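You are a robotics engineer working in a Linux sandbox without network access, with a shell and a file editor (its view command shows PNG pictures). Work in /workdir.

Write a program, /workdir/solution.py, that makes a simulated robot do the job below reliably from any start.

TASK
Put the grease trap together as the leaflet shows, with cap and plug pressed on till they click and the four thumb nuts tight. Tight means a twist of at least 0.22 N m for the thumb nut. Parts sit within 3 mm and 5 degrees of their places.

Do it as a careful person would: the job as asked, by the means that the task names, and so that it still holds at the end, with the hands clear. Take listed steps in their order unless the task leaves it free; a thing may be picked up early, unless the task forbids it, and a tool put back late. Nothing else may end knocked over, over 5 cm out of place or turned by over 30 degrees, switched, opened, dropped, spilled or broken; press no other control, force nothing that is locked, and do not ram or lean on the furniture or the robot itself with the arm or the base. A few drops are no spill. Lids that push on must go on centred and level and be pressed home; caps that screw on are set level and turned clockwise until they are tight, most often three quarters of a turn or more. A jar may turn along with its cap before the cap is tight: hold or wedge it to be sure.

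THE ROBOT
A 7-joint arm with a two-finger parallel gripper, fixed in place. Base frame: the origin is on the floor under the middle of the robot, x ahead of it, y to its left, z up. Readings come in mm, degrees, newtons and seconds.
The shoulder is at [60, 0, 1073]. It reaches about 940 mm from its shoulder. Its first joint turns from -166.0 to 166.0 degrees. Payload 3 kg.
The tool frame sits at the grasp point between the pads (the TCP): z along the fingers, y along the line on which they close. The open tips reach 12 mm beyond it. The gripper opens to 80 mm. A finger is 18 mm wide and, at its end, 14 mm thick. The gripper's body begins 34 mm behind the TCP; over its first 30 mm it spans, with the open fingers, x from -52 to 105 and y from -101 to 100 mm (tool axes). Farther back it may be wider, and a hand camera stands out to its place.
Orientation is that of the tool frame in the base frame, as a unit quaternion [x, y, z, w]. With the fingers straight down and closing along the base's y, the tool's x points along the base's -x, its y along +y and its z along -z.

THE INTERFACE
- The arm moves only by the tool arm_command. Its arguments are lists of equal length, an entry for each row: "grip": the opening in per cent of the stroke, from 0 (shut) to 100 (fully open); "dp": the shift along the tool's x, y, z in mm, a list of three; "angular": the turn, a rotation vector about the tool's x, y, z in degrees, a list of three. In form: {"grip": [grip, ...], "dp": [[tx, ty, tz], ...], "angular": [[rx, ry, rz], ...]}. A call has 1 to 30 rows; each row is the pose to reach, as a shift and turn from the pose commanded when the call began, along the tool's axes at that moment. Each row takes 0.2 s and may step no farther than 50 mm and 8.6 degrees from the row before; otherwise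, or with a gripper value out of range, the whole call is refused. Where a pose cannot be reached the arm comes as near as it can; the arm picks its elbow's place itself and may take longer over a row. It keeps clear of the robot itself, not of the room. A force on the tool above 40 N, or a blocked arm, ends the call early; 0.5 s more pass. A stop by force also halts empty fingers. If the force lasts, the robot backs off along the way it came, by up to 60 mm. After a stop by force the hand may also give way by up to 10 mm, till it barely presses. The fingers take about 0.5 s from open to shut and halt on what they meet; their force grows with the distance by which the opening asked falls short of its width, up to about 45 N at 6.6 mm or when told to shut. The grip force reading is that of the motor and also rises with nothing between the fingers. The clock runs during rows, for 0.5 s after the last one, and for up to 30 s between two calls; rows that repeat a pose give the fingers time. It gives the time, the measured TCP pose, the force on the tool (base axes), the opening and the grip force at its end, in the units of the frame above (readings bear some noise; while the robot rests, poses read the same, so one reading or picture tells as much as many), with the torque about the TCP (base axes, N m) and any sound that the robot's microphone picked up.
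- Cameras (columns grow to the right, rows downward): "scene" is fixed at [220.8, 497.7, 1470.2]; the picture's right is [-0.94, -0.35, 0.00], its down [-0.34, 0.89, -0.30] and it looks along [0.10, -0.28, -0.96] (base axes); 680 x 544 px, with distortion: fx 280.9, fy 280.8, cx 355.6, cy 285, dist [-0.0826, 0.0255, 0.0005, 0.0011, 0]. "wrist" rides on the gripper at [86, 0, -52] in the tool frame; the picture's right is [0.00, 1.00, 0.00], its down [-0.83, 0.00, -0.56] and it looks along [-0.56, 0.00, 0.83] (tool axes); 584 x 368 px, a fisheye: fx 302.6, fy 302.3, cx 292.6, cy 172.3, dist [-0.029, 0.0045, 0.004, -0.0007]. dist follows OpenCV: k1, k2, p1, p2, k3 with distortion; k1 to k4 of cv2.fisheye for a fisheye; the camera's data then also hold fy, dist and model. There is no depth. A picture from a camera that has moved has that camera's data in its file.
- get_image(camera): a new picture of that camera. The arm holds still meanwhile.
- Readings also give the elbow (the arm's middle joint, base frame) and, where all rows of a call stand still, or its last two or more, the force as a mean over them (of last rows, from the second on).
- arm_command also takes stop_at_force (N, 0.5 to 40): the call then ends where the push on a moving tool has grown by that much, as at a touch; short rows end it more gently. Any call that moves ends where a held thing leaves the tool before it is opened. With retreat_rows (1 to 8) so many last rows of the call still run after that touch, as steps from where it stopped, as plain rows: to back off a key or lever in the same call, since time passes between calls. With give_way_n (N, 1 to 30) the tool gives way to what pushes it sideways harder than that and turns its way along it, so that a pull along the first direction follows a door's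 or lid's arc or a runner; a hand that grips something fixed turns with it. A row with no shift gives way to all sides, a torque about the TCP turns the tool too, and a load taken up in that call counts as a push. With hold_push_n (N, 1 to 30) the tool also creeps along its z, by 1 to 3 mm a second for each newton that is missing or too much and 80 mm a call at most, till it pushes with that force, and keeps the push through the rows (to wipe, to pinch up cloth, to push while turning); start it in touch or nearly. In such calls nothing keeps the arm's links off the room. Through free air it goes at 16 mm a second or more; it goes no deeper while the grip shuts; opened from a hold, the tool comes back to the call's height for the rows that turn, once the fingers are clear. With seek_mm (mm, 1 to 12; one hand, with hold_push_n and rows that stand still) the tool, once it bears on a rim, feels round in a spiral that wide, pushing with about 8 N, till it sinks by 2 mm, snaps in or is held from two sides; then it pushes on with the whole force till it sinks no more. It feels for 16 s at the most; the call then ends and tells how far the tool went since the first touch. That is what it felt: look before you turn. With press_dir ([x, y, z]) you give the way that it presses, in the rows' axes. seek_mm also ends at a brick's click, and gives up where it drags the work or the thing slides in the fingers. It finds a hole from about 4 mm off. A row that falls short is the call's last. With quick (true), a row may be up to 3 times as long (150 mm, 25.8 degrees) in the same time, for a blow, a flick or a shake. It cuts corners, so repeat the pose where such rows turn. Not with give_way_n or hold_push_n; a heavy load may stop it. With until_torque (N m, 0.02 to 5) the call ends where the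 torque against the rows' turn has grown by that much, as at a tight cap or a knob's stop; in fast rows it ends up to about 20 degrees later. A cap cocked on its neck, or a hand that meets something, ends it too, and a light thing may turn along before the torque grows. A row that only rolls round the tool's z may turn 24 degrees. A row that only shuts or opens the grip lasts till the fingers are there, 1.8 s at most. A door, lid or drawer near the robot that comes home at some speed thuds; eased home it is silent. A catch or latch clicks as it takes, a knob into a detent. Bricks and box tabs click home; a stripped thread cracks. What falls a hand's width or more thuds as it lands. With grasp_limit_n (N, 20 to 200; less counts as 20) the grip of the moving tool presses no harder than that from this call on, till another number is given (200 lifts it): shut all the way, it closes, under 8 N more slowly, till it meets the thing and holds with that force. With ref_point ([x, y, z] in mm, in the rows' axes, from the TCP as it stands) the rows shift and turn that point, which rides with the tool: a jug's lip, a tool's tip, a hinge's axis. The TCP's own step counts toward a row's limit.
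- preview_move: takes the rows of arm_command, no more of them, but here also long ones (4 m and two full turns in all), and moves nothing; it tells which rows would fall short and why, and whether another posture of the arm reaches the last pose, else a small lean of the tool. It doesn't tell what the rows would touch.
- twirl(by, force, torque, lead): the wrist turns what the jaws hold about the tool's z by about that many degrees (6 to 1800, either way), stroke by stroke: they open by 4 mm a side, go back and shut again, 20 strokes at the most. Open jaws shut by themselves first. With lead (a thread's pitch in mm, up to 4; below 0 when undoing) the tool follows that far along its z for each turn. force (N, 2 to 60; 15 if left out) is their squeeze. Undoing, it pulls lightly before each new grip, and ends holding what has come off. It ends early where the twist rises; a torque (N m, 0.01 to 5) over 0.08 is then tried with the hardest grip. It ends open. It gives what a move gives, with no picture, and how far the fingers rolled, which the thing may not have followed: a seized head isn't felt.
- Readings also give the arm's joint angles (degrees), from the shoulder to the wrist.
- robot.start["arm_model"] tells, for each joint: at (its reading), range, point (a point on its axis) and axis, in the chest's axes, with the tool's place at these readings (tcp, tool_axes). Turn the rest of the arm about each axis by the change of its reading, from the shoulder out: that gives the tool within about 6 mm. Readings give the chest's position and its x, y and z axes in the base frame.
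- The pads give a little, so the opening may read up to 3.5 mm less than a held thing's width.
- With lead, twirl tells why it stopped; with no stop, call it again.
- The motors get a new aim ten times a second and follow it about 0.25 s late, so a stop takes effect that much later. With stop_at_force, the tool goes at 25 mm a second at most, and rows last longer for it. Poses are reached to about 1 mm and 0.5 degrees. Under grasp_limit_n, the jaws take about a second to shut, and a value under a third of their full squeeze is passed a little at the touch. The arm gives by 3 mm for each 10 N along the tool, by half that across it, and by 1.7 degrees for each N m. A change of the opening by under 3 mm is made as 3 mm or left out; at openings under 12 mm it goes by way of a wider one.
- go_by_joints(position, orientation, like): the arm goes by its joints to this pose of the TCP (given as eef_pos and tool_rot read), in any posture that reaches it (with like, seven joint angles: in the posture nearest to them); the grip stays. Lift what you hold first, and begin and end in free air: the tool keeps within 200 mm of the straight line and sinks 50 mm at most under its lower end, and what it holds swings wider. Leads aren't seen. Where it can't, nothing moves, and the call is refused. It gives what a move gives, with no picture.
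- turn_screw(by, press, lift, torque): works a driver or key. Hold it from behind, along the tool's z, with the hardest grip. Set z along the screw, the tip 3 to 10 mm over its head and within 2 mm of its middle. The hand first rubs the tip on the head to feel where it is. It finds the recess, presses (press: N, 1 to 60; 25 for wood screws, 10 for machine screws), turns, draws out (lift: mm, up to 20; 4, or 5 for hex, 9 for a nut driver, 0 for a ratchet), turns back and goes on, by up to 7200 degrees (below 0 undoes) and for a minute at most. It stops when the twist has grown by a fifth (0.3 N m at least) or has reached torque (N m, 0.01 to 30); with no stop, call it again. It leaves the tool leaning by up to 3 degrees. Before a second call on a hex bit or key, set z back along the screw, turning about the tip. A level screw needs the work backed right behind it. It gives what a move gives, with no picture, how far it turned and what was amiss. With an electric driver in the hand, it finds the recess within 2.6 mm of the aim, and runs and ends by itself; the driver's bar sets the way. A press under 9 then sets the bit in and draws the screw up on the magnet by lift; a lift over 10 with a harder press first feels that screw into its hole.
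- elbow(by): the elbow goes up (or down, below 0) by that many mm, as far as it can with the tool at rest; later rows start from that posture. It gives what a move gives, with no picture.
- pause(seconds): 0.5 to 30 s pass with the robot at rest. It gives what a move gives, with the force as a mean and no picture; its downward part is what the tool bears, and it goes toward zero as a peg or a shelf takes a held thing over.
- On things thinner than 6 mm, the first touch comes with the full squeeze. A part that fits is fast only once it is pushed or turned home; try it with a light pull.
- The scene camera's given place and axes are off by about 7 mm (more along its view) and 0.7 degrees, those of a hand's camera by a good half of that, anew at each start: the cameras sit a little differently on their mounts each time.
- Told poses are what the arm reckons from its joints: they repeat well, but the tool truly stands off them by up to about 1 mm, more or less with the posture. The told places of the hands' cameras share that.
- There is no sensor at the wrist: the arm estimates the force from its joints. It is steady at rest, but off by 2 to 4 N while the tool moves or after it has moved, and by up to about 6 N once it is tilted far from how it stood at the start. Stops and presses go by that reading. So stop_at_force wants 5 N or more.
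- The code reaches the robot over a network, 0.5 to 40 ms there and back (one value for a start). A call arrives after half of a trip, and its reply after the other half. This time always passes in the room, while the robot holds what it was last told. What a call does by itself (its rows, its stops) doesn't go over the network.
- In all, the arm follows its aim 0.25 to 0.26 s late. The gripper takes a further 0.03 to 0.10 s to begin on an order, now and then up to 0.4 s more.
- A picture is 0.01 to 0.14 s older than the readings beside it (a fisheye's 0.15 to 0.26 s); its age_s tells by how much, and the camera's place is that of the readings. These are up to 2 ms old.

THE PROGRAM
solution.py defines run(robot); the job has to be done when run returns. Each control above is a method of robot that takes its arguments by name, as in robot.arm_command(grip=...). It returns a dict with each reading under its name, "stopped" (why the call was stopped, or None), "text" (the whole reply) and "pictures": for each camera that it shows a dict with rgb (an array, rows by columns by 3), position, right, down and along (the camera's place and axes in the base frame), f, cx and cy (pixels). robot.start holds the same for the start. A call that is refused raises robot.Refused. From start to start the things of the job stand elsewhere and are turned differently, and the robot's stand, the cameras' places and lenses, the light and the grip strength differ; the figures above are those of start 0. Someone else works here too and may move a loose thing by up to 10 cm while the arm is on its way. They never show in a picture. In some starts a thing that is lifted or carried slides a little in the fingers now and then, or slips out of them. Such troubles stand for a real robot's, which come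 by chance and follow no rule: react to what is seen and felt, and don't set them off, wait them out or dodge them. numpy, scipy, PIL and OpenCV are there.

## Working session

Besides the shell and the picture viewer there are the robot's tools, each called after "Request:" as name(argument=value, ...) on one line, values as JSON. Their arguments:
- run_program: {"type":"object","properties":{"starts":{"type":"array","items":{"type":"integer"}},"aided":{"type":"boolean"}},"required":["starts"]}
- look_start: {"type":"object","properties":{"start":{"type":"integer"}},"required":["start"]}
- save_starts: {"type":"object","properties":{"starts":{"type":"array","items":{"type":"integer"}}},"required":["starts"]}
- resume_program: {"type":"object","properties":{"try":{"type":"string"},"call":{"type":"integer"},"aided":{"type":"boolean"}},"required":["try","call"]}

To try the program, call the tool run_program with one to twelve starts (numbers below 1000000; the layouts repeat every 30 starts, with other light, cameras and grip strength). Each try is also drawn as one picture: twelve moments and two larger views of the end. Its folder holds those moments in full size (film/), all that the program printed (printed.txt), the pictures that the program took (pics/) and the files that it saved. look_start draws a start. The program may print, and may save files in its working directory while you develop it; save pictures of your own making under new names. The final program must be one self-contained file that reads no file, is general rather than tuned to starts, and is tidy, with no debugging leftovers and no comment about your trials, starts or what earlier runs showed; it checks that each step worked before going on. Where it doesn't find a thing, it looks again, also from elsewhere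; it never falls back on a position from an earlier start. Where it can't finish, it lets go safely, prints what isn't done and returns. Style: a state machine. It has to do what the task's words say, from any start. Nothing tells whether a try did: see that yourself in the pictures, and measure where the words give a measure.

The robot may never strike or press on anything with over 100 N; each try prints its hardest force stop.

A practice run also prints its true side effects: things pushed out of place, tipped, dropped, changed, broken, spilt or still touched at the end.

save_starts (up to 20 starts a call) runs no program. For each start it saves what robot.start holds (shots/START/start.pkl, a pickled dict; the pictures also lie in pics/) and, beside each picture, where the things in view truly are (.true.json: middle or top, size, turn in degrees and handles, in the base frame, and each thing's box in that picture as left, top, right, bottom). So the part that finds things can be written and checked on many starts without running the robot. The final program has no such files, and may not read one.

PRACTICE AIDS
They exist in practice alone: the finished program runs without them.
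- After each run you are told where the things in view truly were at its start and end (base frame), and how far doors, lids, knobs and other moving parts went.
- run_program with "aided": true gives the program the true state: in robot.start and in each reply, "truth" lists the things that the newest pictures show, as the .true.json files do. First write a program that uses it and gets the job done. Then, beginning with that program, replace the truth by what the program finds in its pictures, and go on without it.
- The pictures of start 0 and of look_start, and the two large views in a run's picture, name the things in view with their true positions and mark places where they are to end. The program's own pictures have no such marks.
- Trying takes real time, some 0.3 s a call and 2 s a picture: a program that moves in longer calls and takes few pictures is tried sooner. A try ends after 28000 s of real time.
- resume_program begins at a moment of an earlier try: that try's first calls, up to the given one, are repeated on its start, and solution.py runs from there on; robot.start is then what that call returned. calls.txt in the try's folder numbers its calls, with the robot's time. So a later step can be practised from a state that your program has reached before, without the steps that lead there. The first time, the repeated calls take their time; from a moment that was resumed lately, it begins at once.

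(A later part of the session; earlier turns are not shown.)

```bash
cd /workdir && cat src/a_base.py src/d_arm.py
```

```text
"""Puts the grease trap together: plates, basket, dip pipe, cap, lid, plug, washers, thumb nuts.

Lengths are in mm and angles in degrees. A pose is a pair (position, axes) in the base frame.
"""
from collections import Counter
from contextlib import suppress
from dataclasses import dataclass, field, replace

import cv2
import numpy as np
from scipy.spatial.transform import Rotation

TABLE = 740.0
UP = np.array([0.0, 0.0, 1.0])

# ---------------------------------------------------------------- geometry


def unit(v):
    v = np.asarray(v, float)
    return v / np.linalg.norm(v, axis=-1, keepdims=True)


def turn(vector):
    return Rotation.from_rotvec(vector, degrees=True).as_matrix()


def rotvec(axes):
    return Rotation.from_matrix(axes).as_rotvec(degrees=True)


def yawed(angle):
    c, s = np.cos(np.radians(angle)), np.sin(np.radians(angle))
    return np.array([[c, -s, 0.0], [s, c, 0.0], [0.0, 0.0, 1.0]])


def bearing(v):
    return float(np.degrees(np.arctan2(v[1], v[0])))


def wrap(angle, low=-180.0, period=360.0):
    return (angle - low) % period + low


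def tilt(pose):
    return float(np.degrees(np.arccos(np.clip(pose[1][2, 2], -1, 1))))


def angle_between(a, b):
    return float(np.degrees(np.arccos(np.clip((np.trace(a[1].T @ b[1]) - 1) / 2, -1, 1))))


def at_height(p, z):
    return np.array([p[0], p[1], z], float)


def apart(p, q):
    return float(np.hypot(p[0] - q[0], p[1] - q[1]))


def compose(a, b):
    return a[0] + a[1] @ b[0], a[1] @ b[1]


def inverse(a):
    return -a[1].T @ a[0], a[1].T


def carry(pose, points):
    """Points given in the frame of a pose, in the frame that the pose is given in."""
    return np.asarray(points, float) @ pose[1].T + pose[0]


def standing(x, y, yaw=0.0, z=TABLE):
    return np.array([x, y, z], float), yawed(yaw)


def shifted(pose, by):
    return pose[0] + by, pose[1]


def spun(pose, angle):
    return pose[0], pose[1] @ yawed(angle)


# ---------------------------------------------------------------- the arm

SHOULDER = np.array([60.0, 0.0, 1073.0])
FINGERS_DOWN = np.diag([-1.0, 1.0, -1.0])
UPPER_ARM, FOREARM = 326.6, 392.8
WRIST_BACK, WRIST_SIDE = 207.0, 88.0    # from the TCP to the point where the wrist joints cross
WRIST_NEAR, WRIST_FAR = 215.0, 716.5    # how far from the shoulder that point can be
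SPIN_RANGE = (-113.0, 203.0)            # the hand's heading, counted from straight outwards
STROKE = 80.0
SHORT = "out of reach"                  # what a reply says of a row that fell short


def hand_axes(heading, pitch=0.0, roll=0.0):
    """Fingers down, the camera looking towards heading; pitch swings the tips that way, roll to its left."""
    return yawed(heading) @ turn([roll, 0, 0]) @ turn([0, -pitch, 0]) @ FINGERS_DOWN


def azimuth(p):
    return bearing(p - SHOULDER)


def wrist_distance(pose):
    back = pose[0] - WRIST_BACK * pose[1][:, 2] - SHOULDER
    along = back @ pose[1][:, 2]
    return float(np.hypot(along, np.sqrt(max(back @ back - along ** 2, 0.0)) - WRIST_SIDE))


def to_polar(pose):
    """A pose as azimuth, radius, height, spin and lean, in which a straight line is a good way to go."""
    angle = azimuth(pose[0])
    axes = yawed(-angle) @ pose[1] @ FINGERS_DOWN
    hinge = np.cross(UP, axes[:, 2])
    size = np.linalg.norm(hinge)
    lean = hinge * np.degrees(np.arctan2(size, axes[2, 2])) / max(size, 1e-9)
    spin = wrap(bearing((turn(-lean) @ axes)[:, 0]), -135.0)
    return np.array([angle, apart(pose[0], SHOULDER), pose[0][2], spin, lean[0], lean[1]])


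def from_polar(c):
    p = at_height(SHOULDER, c[2]) + yawed(c[0])[:, 0] * c[1]
    return p, yawed(c[0]) @ turn([c[4], c[5], 0.0]) @ yawed(c[3]) @ FINGERS_DOWN


def in_reach(pose):
    """The nearer the wrist, the steeper the forearm, and the less the fingers can lean outwards."""
    distance, (spin, _, inwards) = wrist_distance(pose), to_polar(pose)[3:]
    return (WRIST_NEAR <= distance <= WRIST_FAR and SPIN_RANGE[0] <= spin <= SPIN_RANGE[1]
            and inwards >= 10 - distance / 8)


def drawn_in(pose, limit=WRIST_FAR):
    """The pose, brought just as much nearer to the robot as the arm's length asks for."""
    for _ in range(6):
        excess = wrist_distance(pose) - limit
        if excess <= 0:
            break
        pose = shifted(pose, -yawed(azimuth(pose[0]))[:, 0] * (excess + 0.05))
    return pose


def in_steps(way, step, step_angle):
    """Poses along way(0..1), easing in and out, no farther apart than the steps."""
    for count in range(1, 400):
        share = np.arange(count + 1) / count
        if count > 3:
            share = 0.4 * share + 0.3 * (1 - np.cos(np.pi * share))
        poses = [way(s) for s in share]
        if all(np.linalg.norm(b[0] - a[0]) <= step and angle_between(a, b) <= step_angle
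               for a, b in zip(poses, poses[1:])):
            break
    return poses[1:]


def straight(a, b, step=40.0, step_angle=8.0):
    swing = rotvec(a[1].T @ b[1])
    return in_steps(lambda s: (a[0] + (b[0] - a[0]) * s, a[1] @ turn(swing * s)), step, step_angle)


def round_the_robot(a, b, step=45.0):
    first, last = to_polar(a), to_polar(b)
    return in_steps(lambda s: drawn_in(from_polar(first + (last - first) * s)) if 0 < s < 1 else (b if s else a),
                    step, 8.2)


class Slipped(Exception):
    """What the jaws held has left them."""


class Arm:
    """Sends poses in the base frame as rows, and keeps track of the pose that is commanded."""

    def __init__(self, robot):
        self.robot = robot
        self.sounds = ""             # what the microphone has picked up
        self.gap = STROKE
        self.least_opening = 0.0     # shut jaws that read less have lost what they held
        self.read(robot.start)
        self.aim = self.pose

    def read(self, reply):
        self.reply = reply
        self.pose = np.array(reply["eef_pos"], float), Rotation.from_quat(reply["tool_rot"]).as_matrix()
        self.force, self.twist = np.array(reply["ft_force"], float), reply["wrist_torque"][2]
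        self.opening = reply["opening"]
        self.sounds += str(reply.get("heard") or "")
        return reply

    def send(self, poses, **options):
        """Goes through the poses; tells why it didn't get to the last one, or None."""
        poses = straight(self.aim, poses[0], 48.0, 25.0 if options.get("quick") else 8.4) + poses[1:]
        for first in range(0, len(poses), 30):
            rows = poses[first:first + 30]
            origin, axes = self.aim
            reply = self.read(self.robot.arm_command(
                grip=[100.0 * self.gap / STROKE] * len(rows),
                dp=[(axes.T @ (p - origin)).tolist() for p, _ in rows],
                angular=[rotvec(axes.T @ r).tolist() for _, r in rows], **options))
            stopped = reply["stopped"] or (SHORT if SHORT in reply["text"] else None)
            self.aim = self.pose if stopped or "hold_push_n" in options else rows[-1]
            empty = self.opening < self.least_opening or "left the tool" in str(stopped)
            if self.least_opening and not self.gap and empty:
                raise Slipped
            if stopped:
                return stopped
        return None

    def straighten(self, height):
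        """Brings an elbow that has wandered off to a side back over the arm's line, at a height; tells if it did."""
        joints = self.reply["joint angles"]
        if abs(joints[2]) < 20:
            return False
        self.line(drawn_in(shifted(self.aim, UP * max(height - self.aim[0][2], 0.0))))
        angle, _, _, spin, _, _ = to_polar(self.aim)
        like = [angle, joints[1] * np.cos(np.radians(joints[2])), 0.0, joints[3], 0.0, joints[5], -spin]
        try:
            self.read(self.robot.go_by_joints(position=self.aim[0].tolist(), like=like,
                                              orientation=Rotation.from_matrix(self.aim[1]).as_quat().tolist()))
        except self.robot.Refused:
            self.aim = self.pose
        return True

    def line(self, pose, step=40.0, **options):
        return self.send(straight(self.aim, pose, step), **options)

    def along(self, poses, step, **options):
        """Goes through the poses in rows no longer than the step."""
        rows = []
        for a, b in zip([self.aim] + poses, poses):
            swing = rotvec(a[1].T @ b[1])
            count = int(max(np.linalg.norm(b[0] - a[0]) / step, np.linalg.norm(swing) / 8.0)) + 1
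            rows += [(a[0] + (b[0] - a[0]) * k / count, a[1] @ turn(swing * k / count)) for k in range(1, count + 1)]
        return self.send(rows + rows[-1:], **options)

    def grip(self, gap):
        self.gap = gap
        self.send([self.aim])

    def travel(self, pose, height, step=45.0):
        """Up to the height, round the robot, and down to the pose."""
        lift = drawn_in(shifted(self.aim, UP * max(height - self.aim[0][2], 0.0)))
        above = drawn_in(shifted(pose, UP * max(height - pose[0][2], 0.0)))
        poses = []
        for a, b, way in ((self.aim, lift, straight), (lift, above, round_the_robot), (above, pose, straight)):
            if np.linalg.norm(a[0] - b[0]) > 0.2 or not np.allclose(a[1], b[1], atol=2e-3):
                poses += way(a, b, step)
        return self.send(poses + [pose] * 2)
```

```bash
cd /workdir && sed -n 1,330p src/e_plan.py
```

```text
# ---------------------------------------------------------------- the leaflet


@dataclass(eq=False)
class Step:
    kind: Kind
    seat: tuple              # where the part's foot belongs, in the trap's frame
    yaw: float = 0.0
    early: float = 0.0       # how far over its seat the part may stand before it is pressed or screwed home
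    lean: float = 0.0        # how far it may be tilted on its way in
    tows: object = None      # the washer, if the pipe only serves to tow one
    thread: object = None    # how far a nut has been run down, once it is on its stud
    grasp: object = None     # how that nut was taken

    @property
    def hover(self):
        """How far over its seat the part is clear of the whole trap."""
        return STUD_Z + 19 - self.seat[2]

    def target(self, trap, yaw=0.0):
        return compose(trap, (np.array(self.seat, float), yawed(self.yaw + yaw)))


def leaflet(trap):
    """The steps in their order. The studs go crosswise, the farthest first, while there is most choice of parts."""
    studs = np.array(sorted(STUDS, key=lambda stud: -apart(carry(trap, (*stud, 0)), SHOULDER)))[[0, 3, 1, 2]]
    return [Step(SCREEN, (-46.3, 0, FLOOR_Z), 90),
            Step(WEIR, (6.2, 0, FLOOR_Z), 90),
            Step(SCUM, (57.8, 0, FLOOR_Z), 90),
            Step(BASKET, (-92.7, 0, LEDGE_Z), 90, lean=6.0),
            Step(PIPE, (SOCKET[0], 0, FLOOR_Z), early=20.0),
            Step(CAP, (SOCKET[0], 0, 117.5), early=3.0),
            Step(LID, (0, 0, LID_Z)),
            Step(PLUG, (PLUG_X, 0, 151.3), early=1.2),
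            *[Step(WASHER, (*stud, 157.0)) for stud in studs],
            *[Step(NUT, (*stud, 166.0), early=7.3) for stud in studs]]


# ---------------------------------------------------------------- where the loose things are


SURE = 0.35                  # the belief at which a thing counts as found


@dataclass(eq=False)
class Thing:
    kind: Kind
    pose: tuple
    belief: float = 0.0      # grows with each sighting, fades when it should have been seen
    distance: float = 1e4    # from the camera when its pose was measured
    visits: int = 0
    failed: list = field(default_factory=list)    # the hand's poses in grasps that came to nothing

    @property
    def middle(self):
        return middle_of(self.kind, self.pose)

    @property
    def fallen(self):
        return tilt(self.pose) > FALLEN

    @property
    def level(self):
        """The height of what it rests on."""
        return (ON_LID if self.middle[2] > ON_LID else TABLE) if self.fallen else self.pose[0][2]

    def covers(self, points, margin=1.0):
        return np.all(np.abs(carry(inverse(self.pose), points)[..., :2]) < self.kind.extent[1, :2] + margin, axis=-1)

    def confirm(self, views, astray):
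        """Measures its pose from several sides, upright unless it is astray; False if the pictures don't show it."""
        kind = self.kind
        fit = fit_part(kind, views, standing(*self.middle[:2], z=self.level) if self.fallen else self.pose, 6.0)
        if astray and kind.tilts and fit.support < 0.9:
            lying = fit_fallen(kind, views, self.middle, bearing(self.pose[1][:, 2]), self.level)
            fit = lying if lying.support > max(fit.support + 0.05, 0.55) else fit
            leaning = fit_part(kind, views, fit.pose, 3.0, 4.0, 12.0, (7, 5, 4, 2.5))
            sunk = carry(leaning.pose, kind.body)[:, 2].min() < self.level - 4
            fit = leaning if leaning.support > max(fit.support + 0.15, 0.75) and not sunk else fit
        if astray and kind.period and (fit.support < 0.7 or tilt(self.pose) > 0.1):
            leaning = fit_askew(kind, views, self.pose)
            fit = leaning if tilt(leaning.pose) < FALLEN and leaning.support > fit.support + 0.05 else fit
        self.visits += 1
        if fit.support < 0.5 or fit.shown < 0.3:
            self.belief *= 0.2
            return False
        self.pose, self.belief, self.distance = fit.pose, 1.5, 400.0
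        return True


@dataclass
class Bench:
    trap: tuple = None
    things: list = field(default_factory=list)
    done: list = field(default_factory=list)      # the steps whose parts are fitted
    astray: set = field(default_factory=set)      # the kinds that may have fallen over, or onto the lid
    vacant: list = field(default_factory=list)    # things as they stood before they were taken
    last_foot: np.ndarray = None                  # where the foot was of the part that left the hand last

    def wanted(self, kind):
        return kind.count - sum(step.kind is kind for step in self.done)

    def ranked(self, kind):
        return sorted((thing for thing in self.things if thing.kind is kind), key=lambda thing: -thing.belief)

    def found(self, kind):
        return [thing for thing in self.ranked(kind)[:self.wanted(kind)] if thing.belief > SURE]

    def assembly(self):
        fitted = [carry(step.target(self.trap), step.kind.body) for step in self.done]
        return np.vstack([carry(self.trap, TRAP.body), *fitted])

    def obstacles(self, but=None):
        """Points on all that is in the way, or in the way of taking this thing."""
        loose = [carry(thing.pose, thing.kind.body) for kind in PARTS for thing in self.found(kind) if thing is not but]
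        rack = [carry(thing.pose, RACK) for thing in self.vacant + self.things
                if thing.kind in PLATES and thing.belief > SURE]
        points = np.vstack([self.assembly(), *loose, *([] if but and but.kind in PLATES else rack)])
        return points[(points[:, 2] > but.level + 1) & ~but.covers(points)] if but in self.things else points

    def hides(self, eye, point):
        """Whether the trap stands between the eye and a point on the bench."""
        heights = np.linspace(point[2], max(ON_LID, point[2]), 8)[:, None]
        sight = carry(inverse(self.trap), point + (eye - point) * (heights - point[2]) / (eye[2] - point[2]))
        return bool(np.all(np.abs(sight[1:, :2]) < (RIM_X + 10, RIM_Y + 10), axis=1).any()
                    or not self.wanted(LID) and np.all(np.abs(sight[-1, :2]) < (LID_X + 10, LID_Y + 10)))

    def in_sight(self, view, thing):
        top = thing.middle + UP * thing.kind.height / 2
        way, length = unit(top - view.eye), np.linalg.norm(top - view.eye)
        if way[2] > -0.6 or not view.shows(view.project(carry(thing.pose, thing.kind.body))).all():
            return False
        offset = self.obstacles(thing) - view.eye
        return not np.any((offset @ way < length) & (np.linalg.norm(np.cross(offset, way), axis=1) < 20))

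    def possible(self, thing):
        """Whether a loose thing can be where it seems to be."""
        offset = np.abs(carry(inverse(self.trap), thing.middle)[:2])
        if thing.level > ON_LID - 5:
            seats = [step.target(self.trap)[0] for step in self.done if step.kind is thing.kind]
            return np.all(offset < (LID_X, LID_Y)) and all(apart(seat, thing.middle) > 15 for seat in seats)
        rack = [place for place in self.vacant if place.kind in PLATES]
        if thing.kind not in PLATES and any(place.covers(thing.middle, 20) for place in rack):
            return False
        hosts = [host for kind in (LID, BASKET) for host in self.found(kind) if host is not thing and host.belief > 1]
        return np.any(offset > (RIM_X, RIM_Y)) and not any(host.covers(thing.middle) for host in hosts)

    def note(self, view):
        """Takes in what a picture shows of the parts that are still wanted."""
        for kind in filter(self.wanted, PARTS):
            astray, seen = kind in self.astray, []
            levels = [kind.foot] + [ON_LID] * (astray and not self.wanted(LID))
            for pose, score in [sighting for z in levels for sighting in sightings(kind, view, z, fallen=astray)]:
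                new = Thing(kind, pose)
                same = [t for t in self.ranked(kind) if np.linalg.norm(t.middle - new.middle) < max(14, kind.size / 3)]
                thing = same[0] if same else new
                self.things += [] if same else [thing]
                thing.belief = min(thing.belief + score - 0.25, 1.5)
                distance = np.linalg.norm(pose[0] - view.eye) / score
                if distance < 1.3 * thing.distance:
                    thing.pose, thing.distance = pose, distance
                seen.append(thing)
            for thing in self.ranked(kind):
                if thing not in seen and self.in_sight(view, thing):
                    thing.belief = 0.5 * thing.belief - 0.05
        self.things = [thing for thing in self.things if thing.belief > 0 and self.possible(thing)]

    def taken(self, thing):
        self.things = [other for other in self.things if np.linalg.norm(other.middle - thing.middle) > 20]
        if thing.level == thing.kind.foot and not thing.fallen:
            self.vacant.append(replace(thing))


# ---------------------------------------------------------------- planning grasps

ROOMY = 12.0                 # clearance beyond which more is no better
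OVER_ALL = TABLE + 205.0     # nothing of the job reaches this high
HOVER = 50.0                 # over a grasp, for the last look
HOPELESS, DETOUR = 300.0, 40.0    # costs: of what can't be done, and of setting a part down on the way
SPINS = np.arange(-95.0, 190.0, 5.0)
JAW_PLAY = 12.0              # how much wider than a part the jaws open for it


def hand_boxes(gap):
    """The gripper, the way that its jaws shut and its camera as boxes (low corner, high corner) in the tool's frame."""
    boxes = [((-26, -103, -126), (26, 103, -34)), ((-52, -19, -98), (105, 19, -39)), ((-33, -35, -110), (33, 35, -45)),
             ((-45, -45, -200), (45, 45, -105)), ((-26, -92, -150), (26, 0, -126))]
    inner = max(gap - JAW_PLAY, 0.0) / 2
    for thick, back, front in ((15, -4, 12), (21, -20, -4), (27, -34, -20)):
        outer = gap / 2 + thick
        boxes += [((-10, inner, back), (10, outer, front)), ((-10, -outer, back), (10, -inner, front))]
    return np.array(boxes, float)


BODY_CORNERS = np.vstack([corners(*box) for box in hand_boxes(0)[:2]])


def box_distance(boxes, pose, points):
    """How far the nearest point is from boxes that stand at a pose; below zero if it is inside."""
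    local = carry(inverse(pose), points).T
    beyond = np.abs(local[:, None] - boxes.mean(1).T[..., None]) - np.ptp(boxes, axis=1).T[..., None] / 2
    deepest = beyond.max(0).min(initial=ROOMY)
    return deepest if deepest < 0 else np.sqrt((np.maximum(beyond, 0) ** 2).sum(0).min(initial=ROOMY ** 2))


def forearm_distance(pose, points):
    """How far the nearest point is from the wrist and the forearm, which stands out to its left."""
    down = pose[1][:, 2]
    back = pose[0] - WRIST_BACK * down
    left = unit(np.cross(down, SHOULDER - back))
    inward = np.cross(left, down)
    wrist = back + WRIST_SIDE * inward
    span = np.linalg.norm(SHOULDER - wrist)
    rise = np.degrees(np.arccos(min((FOREARM ** 2 + span ** 2 - UPPER_ARM ** 2) / (2 * FOREARM * span), 1.0))) + 10
    forearm = turn(left * rise) @ unit(SHOULDER - wrist)
    offset = points[points[:, 2] > min(back[2], wrist[2]) - 110] - wrist
    beside, least = offset @ left, ROOMY
    flat = offset - beside[:, None] * left
    for way, length, right_end, left_end in ((forearm, 200, 20, 138), (-inward, WRIST_SIDE, -56, 56)):
        radial = np.linalg.norm(flat - np.clip(flat @ way, 0, length)[:, None] * way, axis=1) - 54
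        beyond = np.array([radial, np.maximum(right_end - beside, beside - left_end)])
        least = np.where(beyond.max(0) < 0, beyond.max(0), np.hypot(*np.maximum(beyond, 0))).min(initial=least)
    tube = offset - np.clip(offset @ forearm, 120, 380)[:, None] * forearm
    return min(least, np.linalg.norm(tube, axis=1).min(initial=1e3) - 60)


def clearance(poses, gap, points, kind=None, held=None, floor=TABLE):
    """The least distance between the points and the hand, the wrist and what is held, over these poses."""
    boxes = hand_boxes(gap)
    least = min(ROOMY, carry(poses[0], BODY_CORNERS)[:, 2].min() - floor)
    spread = np.hypot(*(points - poses[0][0]).T[:2])
    for pose in poses:
        drift = apart(pose[0], poses[0][0])
        if held:
            part = compose(pose, held)
            near = points[(spread < drift + kind.size + 70) & (points[:, 2] > part[0][2] - 40)]
            least = min(least, box_distance(kind.extent[None], part, near))
        near = points[(spread < drift + 190) & (points[:, 2] > pose[0][2] - 30)]
        least = min(least, box_distance(boxes, pose, near))
        least = min(least, forearm_distance(pose, points))
        if least < -8:
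            break
    return least


def crowding(room):
    return (ROOMY - room) ** 2 / 8 + (60.0 if room < 1.5 else 0.0)


def strain(pose):
    """A cost for standing at the end of the arm's reach or of the wrist's turn."""
    if not in_reach(pose):
        return HOPELESS
    spin = to_polar(pose)[3]
    return 0.3 * max(wrist_distance(pose) - 700, 0.0) + 0.01 * abs(spin - 10) + 0.5 * max(abs(spin - 45) - 145, 0.0)


@dataclass
class Grasp:
    thing: Thing
    turn: float              # the hand's heading, counted from the thing's x if it has one
    pitch: float = 0.0
    roll: float = 0.0
    offset: float = 0.0
    slant: float = 0.0       # 0 if the way in and out is upright, 1 if it runs along the fingers
    swerve: float = 0.0      # how much that way leads to the hand's left
    aside: bool = False      # the thing has to be set down and taken again before it can be fitted

    def pose(self, aligned=False):
        """The hand's pose; aligned leaves out the roll, which the thing follows once it is gripped."""
        thing, kind, lean = self.thing, self.thing.kind, np.radians([self.pitch, self.roll])
        heading = self.turn + (bearing(thing.pose[1][:, 0]) if kind.period else 0.0)
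        aim = carry(thing.pose, UP * (kind.waist if thing.fallen else kind.hold)) + yawed(heading)[:, 0] * self.offset
        dip = 12 * np.cos(lean).prod() + np.abs(np.sin(lean)) @ [9.0, (kind.width + JAW_PLAY) / 2 + 15]
        return (at_height(aim, max(aim[2], thing.level + (2.0 if thing.fallen else kind.floor) + dip)),
                hand_axes(heading, self.pitch, 0.0 if aligned else self.roll))

    def held(self):
        """The thing's pose in the tool's frame. The jaws take out a lean; a round thing is turned like the hand."""
        pose, kind = self.thing.pose, self.thing.kind
        if not self.thing.fallen:
            length = pose[1][:, 0] if kind.period else yawed(self.turn)[:, 0]
            across = unit(np.cross(UP, length))
            axes = np.column_stack([length, across, np.cross(length, across)])
            pose = carry(pose, UP * kind.hold) - axes[:, 2] * kind.hold, axes
        return compose(inverse(self.pose(aligned=True)), pose)

    def way_out(self, low=0.0, high=None):
        """The hand's poses from one height over the grasp to another, by default till all is cleared."""
        place, axes = self.pose()
        high = max(OVER_ALL - self.thing.level, HOVER) if high is None else high
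        drift = self.slant * (axes[:, 2] / axes[2, 2] - UP) + self.swerve * at_height(axes[:, 1], 0.0)
        return [drawn_in((place + UP * rise + drift * max(rise - 10, 0.0), axes))
                for rise in np.linspace(low, high, int((high - low) / 18) + 2)]

    def room(self, way, points):
        return clearance(way, self.thing.kind.width + JAW_PLAY, points, self.thing.kind, self.held(), self.thing.level)

    def righting(self):
        """The tilt that is left when the hand's pitch has brought the thing nearest to upright, and that pitch."""
        axis = yawed(-self.turn) @ self.thing.pose[1][:, 2]
        upright = self.pitch + np.degrees(np.arctan2(axis[0], axis[2]))
        pitches = range(-56, 47, 2) if self.thing.kind is PIPE else range(-46, 27, 2)
        return min((abs(wrap(upright - pitch)), pitch) for pitch in pitches)


def hand_at(step, trap, held, yaw, over=0.0):
    """The hand's pose when the part is so far over its seat, tilted no more than the arm's length asks for."""
    place, axes = shifted(step.target(trap, yaw), UP * over)
    for lean in np.arange(0.0, step.lean + 0.1, 0.5):
        pose = compose((place, turn(-lean * yawed(azimuth(place))[:, 1]) @ axes), inverse(held))
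        if wrist_distance(pose) < WRIST_FAR - 3:
            break
    return pose


def longest_run(flags):
    best, first = (0, 0), 0
    for k, flag in enumerate(flags):
        first = first if flag else k + 1
        best = max(best, (first, k + 1), key=lambda run: run[1] - run[0])
    return best


def plan_placing(step, bench, held, earlier=None):
    """The cost of setting a part that is held like this, and the turns about its seat to use, the first one first."""
    kind, seat, points = step.kind, step.target(bench.trap), bench.assembly()
    points = points[points[:, 2] > seat[0][2] + 1]
    yaws = np.arange(0, 360, kind.period) if kind.period else azimuth(seat[0]) + SPINS[::-1] - bearing(seat[1][:, 0])
```

```bash
cd /workdir && sed -n 330,569p src/e_plan.py
```

```text
    yaws = np.arange(0, 360, kind.period) if kind.period else azimuth(seat[0]) + SPINS[::-1] - bearing(seat[1][:, 0])
    costs = np.zeros(len(yaws))
    for k, yaw in enumerate(yaws):
        way = [hand_at(step, bench.trap, held, yaw, step.early + over) for over in (0, 15, 30)]
        cost = max(strain(way[0]), strain(hand_at(step, bench.trap, held, yaw, step.hover)))
        costs[k] = cost + crowding(clearance(way, kind.width + JAW_PLAY, points)) if cost < HOPELESS else cost
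    if kind is not NUT:
        best = np.argmin(costs + (0.0 if earlier is None else 0.1 * np.abs(wrap(yaws - earlier))))
        return costs[best], yaws[[best]]
    first, last = longest_run(costs < 40)
    if last - first <= 10:
        return HOPELESS, yaws
    return np.mean(costs[first:last]) + 300 / (last - first), yaws[first:last]


def turns_for(thing):
    """The headings of the hand that a thing's shape leaves open."""
    if thing.kind.period:
        return 0.0, 180.0
    if thing.fallen and tilt(thing.pose) < 150:
        return bearing(thing.pose[1][:, 2]) + np.array([0.0, 180.0])
    return azimuth(thing.pose[0]) + np.arange(-100, 201, 10)


def best_grasp(bench, things, leans, further_cost):
    """The cheapest of the grasps with these leans, (cost, pitch, roll, offset), and a clear way; or None."""
    least, best = HOPELESS, None
    obstacles = {thing: bench.obstacles(thing) for thing in things}
    for lean_cost, *lean in sorted(leans):
        for thing in things if lean_cost < least else []:
            for cost, turn_ in sorted((lean_cost + strain(Grasp(thing, t, *lean).pose()), t) for t in turns_for(thing)):
                grasp = Grasp(thing, turn_, *lean)
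                if cost >= least:
                    break
                cost += further_cost(grasp) + 10 * max(1.0 - thing.belief, 0.0)
                cost += 25 * sum(angle_between(grasp.pose(), pose) < 15 for pose in thing.failed)
                bound = cost + crowding(grasp.room([grasp.pose()], obstacles[thing])) if cost < least else cost
                for slant, swerve in [(s, w) for w in (0, 0.3, -0.3) for s in ((0, 1) if any(lean[:2]) else (0,))]:
                    grasp = Grasp(thing, turn_, *lean, slant, swerve)
                    way = grasp.way_out() if bound < least - 0.5 else []
                    if way and all(wrist_distance(pose) >= WRIST_NEAR for pose in way):
                        total = cost + crowding(grasp.room(way, obstacles[thing])) + 10 * abs(swerve)
                        least, best = (total, grasp) if total < least else (least, best)
    return best


def plan_grasp(step, bench, things):
    """The best way to take one of these things so that it can be set in its place, if need be by way of the bench."""
    kind, known = step.kind, {}
    if things[0].fallen:
        return plan_righting(bench, things[0])

    def placing_cost(grasp):
        key = grasp.pitch, grasp.roll, grasp.offset, grasp.turn if kind.period else 0
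        if key not in known:
            own_room = box_distance(hand_boxes(0)[:2], inverse(grasp.held()), kind.body)
            height = grasp.pose()[0][2] - grasp.thing.level
            overlap = kind.height + 12 - height - kind.width / 2 * abs(np.sin(np.radians(grasp.roll)))
            askew = grasp.roll and not kind.period
            cost = HOPELESS if askew else plan_placing(step, bench, grasp.held())[0]
            aside = not kind.period and cost > DETOUR
            cost = HOPELESS if grasp.roll and overlap < 5 else DETOUR if aside else cost
            known[key] = crowding(own_room) + cost, aside
        return known[key]

    offsets = np.linspace(-kind.leeway, kind.leeway, 7) if kind.leeway else [0.0]
    leans = [(0.5 * abs(p) + 1.5 * abs(r) + 6 * abs(o) / max(kind.leeway, 1), p, r, o)
             for p in range(-44, 45 if step.tows else 29, 4) for r in range(-18, 19, 3) for o in offsets]
    best = best_grasp(bench, [t for t in things if not t.fallen], leans, lambda grasp: placing_cost(grasp)[0])
    return best and replace(best, aside=placing_cost(best)[1])


def plan_righting(bench, thing):
    """The grasp across a fallen part that lets the hand turn it farthest towards upright."""
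    if thing.kind is PIPE and bench.last_foot is not None:    # its ends look alike, but it topples away from its foot
        flipped = compose(thing.pose, (UP * PIPE.height, turn([0, 180, 0])))
        thing.pose = min(thing.pose, flipped, key=lambda pose: apart(pose[0], bench.last_foot))
    leans = [(0.1 * abs(p) + 1.5 * abs(r), p, r, 0.0) for p in range(-46, 27, 4) for r in (0, -6, 6)]
    best = best_grasp(bench, [thing], leans, lambda grasp: grasp.righting()[0] + 0.1 * abs(grasp.righting()[1]))
    return best and replace(best, aside=True)


def narrowness(place, points):
    """A cost for using a place that has come free; those of the large parts lie well within the bench."""
    point = place.pose[0]
    return (crowding(min(np.hypot(*(points - point).T[:2]).min() / 10, ROOMY)) + 6.0 * (place.kind.size < 50)
            + strain((point + UP * 15, hand_axes(azimuth(point)))) / 10)


def plan_set_down(bench, grasp):
    """Where to put down what is held: a round part on the roomiest place that has come free, others where they were."""
    kind, points = grasp.thing.kind, bench.obstacles()
    if kind.period:
        return grasp
    costs = {Thing(kind, standing(*place.pose[0][:2]), 1.0, failed=place.failed): narrowness(place, points)
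             for place in bench.vacant if place.kind not in PLATES}
    pitch = grasp.righting()[1] if grasp.thing.fallen else grasp.pitch
    return best_grasp(bench, list(costs), [(0.0, pitch, 0.0, 0.0)], lambda other: costs[other.thing]) or grasp


def awkwardness(bench, washer):
    """A cost for taking this washer once the lid is on."""
    later = replace(bench, done=leaflet(bench.trap)[:-2 * len(STUDS)], things=bench.things + [washer])
    grasp = best_grasp(later, [washer], [(0.1 * abs(p), p, 0.0, 0.0) for p in (0, 8, 16)], lambda grasp: 0.0)
    if not grasp:
        return HOPELESS
    return crowding(grasp.room(grasp.way_out(), later.obstacles(washer))) + 0.1 * abs(grasp.pitch)


def plan_towing(bench, washer, hand, held):
    """The hand's poses while the pipe draws a washer, in a line or a bow, to a place where it will be easy to take."""
    (start, axes), points = compose(hand, held), bench.obstacles(washer)
    least, best = HOPELESS, [hand]
    for length in range(40, 270, 20):
        for shift in [yawed(azimuth(start) + way)[:, 0] * length for way in range(90, 271, 6)]:
            options = []
            for spin, bow in [(s, b) for s in (0, 20, -20) for b in (0, 0.2, -0.2)]:
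                poses = [compose((start + shift * share + np.cross(UP, shift) * bow * np.sin(np.pi * share),
                                  yawed(spin * share) @ axes), inverse(held))
                         for share in np.linspace(0, 1, length // 15 + 1)]
                cost = length / 40 + 5 * abs(bow) + max(map(strain, poses))
                room = clearance(poses[::-1], PIPE.width, points, PIPE, held) if cost < least else 0.0
                options.append((cost + crowding(room), poses))
            cost, poses = min(options, key=lambda option: option[0])
            if cost < min(least, 25):
                cost += awkwardness(bench, Thing(WASHER, standing(*(start + shift)[:2]), 1.5))
                least, best = (cost, poses) if cost < least else (least, best)
    return best


def plan_press(step, bench, gap):
    """The hand's pose when its finger tips rest on the part and that is home."""
    top = step.target(bench.trap)[0] + UP * step.kind.height
    points = bench.assembly()
    options = []
    for pitch in (0.0, 4.0, 8.0, 12.0):
        for spin in SPINS[::2]:
            axes = hand_axes(azimuth(top) + spin, pitch)
            pose = top - 12 * axes[:, 2] + UP * 9 * np.sin(np.radians(pitch)), axes
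            options.append((pitch + strain(pose) + crowding(clearance([pose], gap, points)), pose))
    return min(options, key=lambda option: option[0])[1]


# ---------------------------------------------------------------- screwing a nut down

THREAD_PITCH = 1.25
LEAST_RUN = 1350.0           # degrees; a nut that binds earlier has jammed on its stud
SNUG_RUN = 2130.0            # it is about to bear on its washer
FULL_RUN = 2450.0            # by then it has to be down
TIGHT = 0.42                 # N m; well over the 0.22 asked for, as the torque is only estimated


class Thread:
    """Turns a held nut down its stud in strokes, between the first and the last of the given angles."""

    def __init__(self, arm, held, angles, seat_height):
        self.arm, self.held, self.seat_height = arm, held, seat_height
        self.first, self.last = angles[0], angles[-1]
        self.foot, self.angle = at_height(compose(arm.pose, held)[0], seat_height + 6.8), self.first
        self.turned = 0.0
        self.offset = np.zeros(3)    # from where the stud is seen to where the arm feels it
        self.idle = [arm.twist]      # torque readings while the nut runs freely

    def hand(self, angle):
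        """The hand's pose at an angle about the stud; with the jaws shut it follows the thread."""
        fall = 0.0 if self.arm.gap else (self.angle - angle) * THREAD_PITCH / 360
        foot = at_height(self.foot, max(self.foot[2] - fall, self.seat_height))
        return compose((foot, yawed(angle)), inverse(self.held))

    def swing(self, angle, step, **options):
        angles = np.linspace(self.angle, angle, int(np.ceil(abs(angle - self.angle) / step)) + 1)[1:]
        stopped = self.arm.send([self.hand(a) for a in (*angles, angle)], quick=step > 8, **options)
        if stopped:
            reached = bearing(compose(self.arm.pose, self.held)[1][:, 0])
            angle += wrap(reached - angle, -60.0 if angle < self.angle else -300.0)
        self.turned += 0.0 if self.arm.gap else self.angle - angle
        self.foot, self.angle = compose(self.hand(angle), self.held)[0], angle
        if not self.arm.gap and np.hypot(*self.arm.force[:2]) > 4:    # yields, or each stroke would push the trap along
            self.foot = self.foot + np.clip(0.1 * at_height(self.arm.force, 0.0), -1.5, 1.5)
        return stopped

    def regrip(self, angle):
        self.arm.grip(NUT.width + JAW_PLAY)
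        self.swing(angle, 22.0)
        self.arm.grip(0.0)

    def load(self):
        return self.arm.twist - np.median(self.idle)

    def stroke(self, most, step, torque):
        """Turns on by so much at most; tells whether the torque has stopped it."""
        if self.angle - self.last < 10:
            self.regrip(self.first)
        return bool(self.swing(max(self.angle - most, self.last), step, until_torque=torque))

    def run_down(self):
        """Turns the nut down to its washer; False if it hasn't taken the thread, or jams on it."""
        while self.turned < SNUG_RUN - 10:
            if self.stroke(SNUG_RUN - self.turned, 15.0 if self.turned else 8.0, 0.6):
                if self.proves_tight():
                    return self.turned > LEAST_RUN
            else:
                self.idle.append(self.arm.twist)
            if compose(self.arm.pose, self.held)[0][2] > self.seat_height + 9.4:
                return False
        return True

    def turn_tight(self):
        """Turns on till the nut proves tight; False if it never does."""
        felt = True
        while not (felt and self.proves_tight()):
            if self.turned > FULL_RUN + 700:
                return False
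            felt = self.stroke(140.0, 5.0, 0.5) or self.load() > 0.2 or self.turned > FULL_RUN
        return True

    def proves_tight(self):
        """Turns on in small steps till the torque is surely high enough, or the pads slip on a tight nut."""
        loads = []
        while len(loads) < 24:
            if self.angle - self.last < (3 if loads else 30):
                self.regrip(self.first)
            self.swing(self.angle - 3, 3.0)
            loads.append(self.load())
            if len(loads) >= 3 and np.mean(loads[-3:]) > TIGHT:
                return True
            if len(loads) == 5 and np.mean(loads) < 0.1:
                return False
        return np.convolve(loads, np.full(6, 1 / 6), "valid").max() > 0.33

    def undo(self):
        """Turns the nut back till a light pull lifts it; False if it stays on its stud."""
        while self.turned > -900:
            if self.first - self.angle < 10:
                self.regrip(self.last)
            self.swing(self.first, 8.0)
            lifted = drawn_in(shifted(self.arm.aim, UP * 9))
            if self.turned < 10 and self.arm.line(lifted, 1.5, stop_at_force=6) in (None, SHORT):
                return True
        return False
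```

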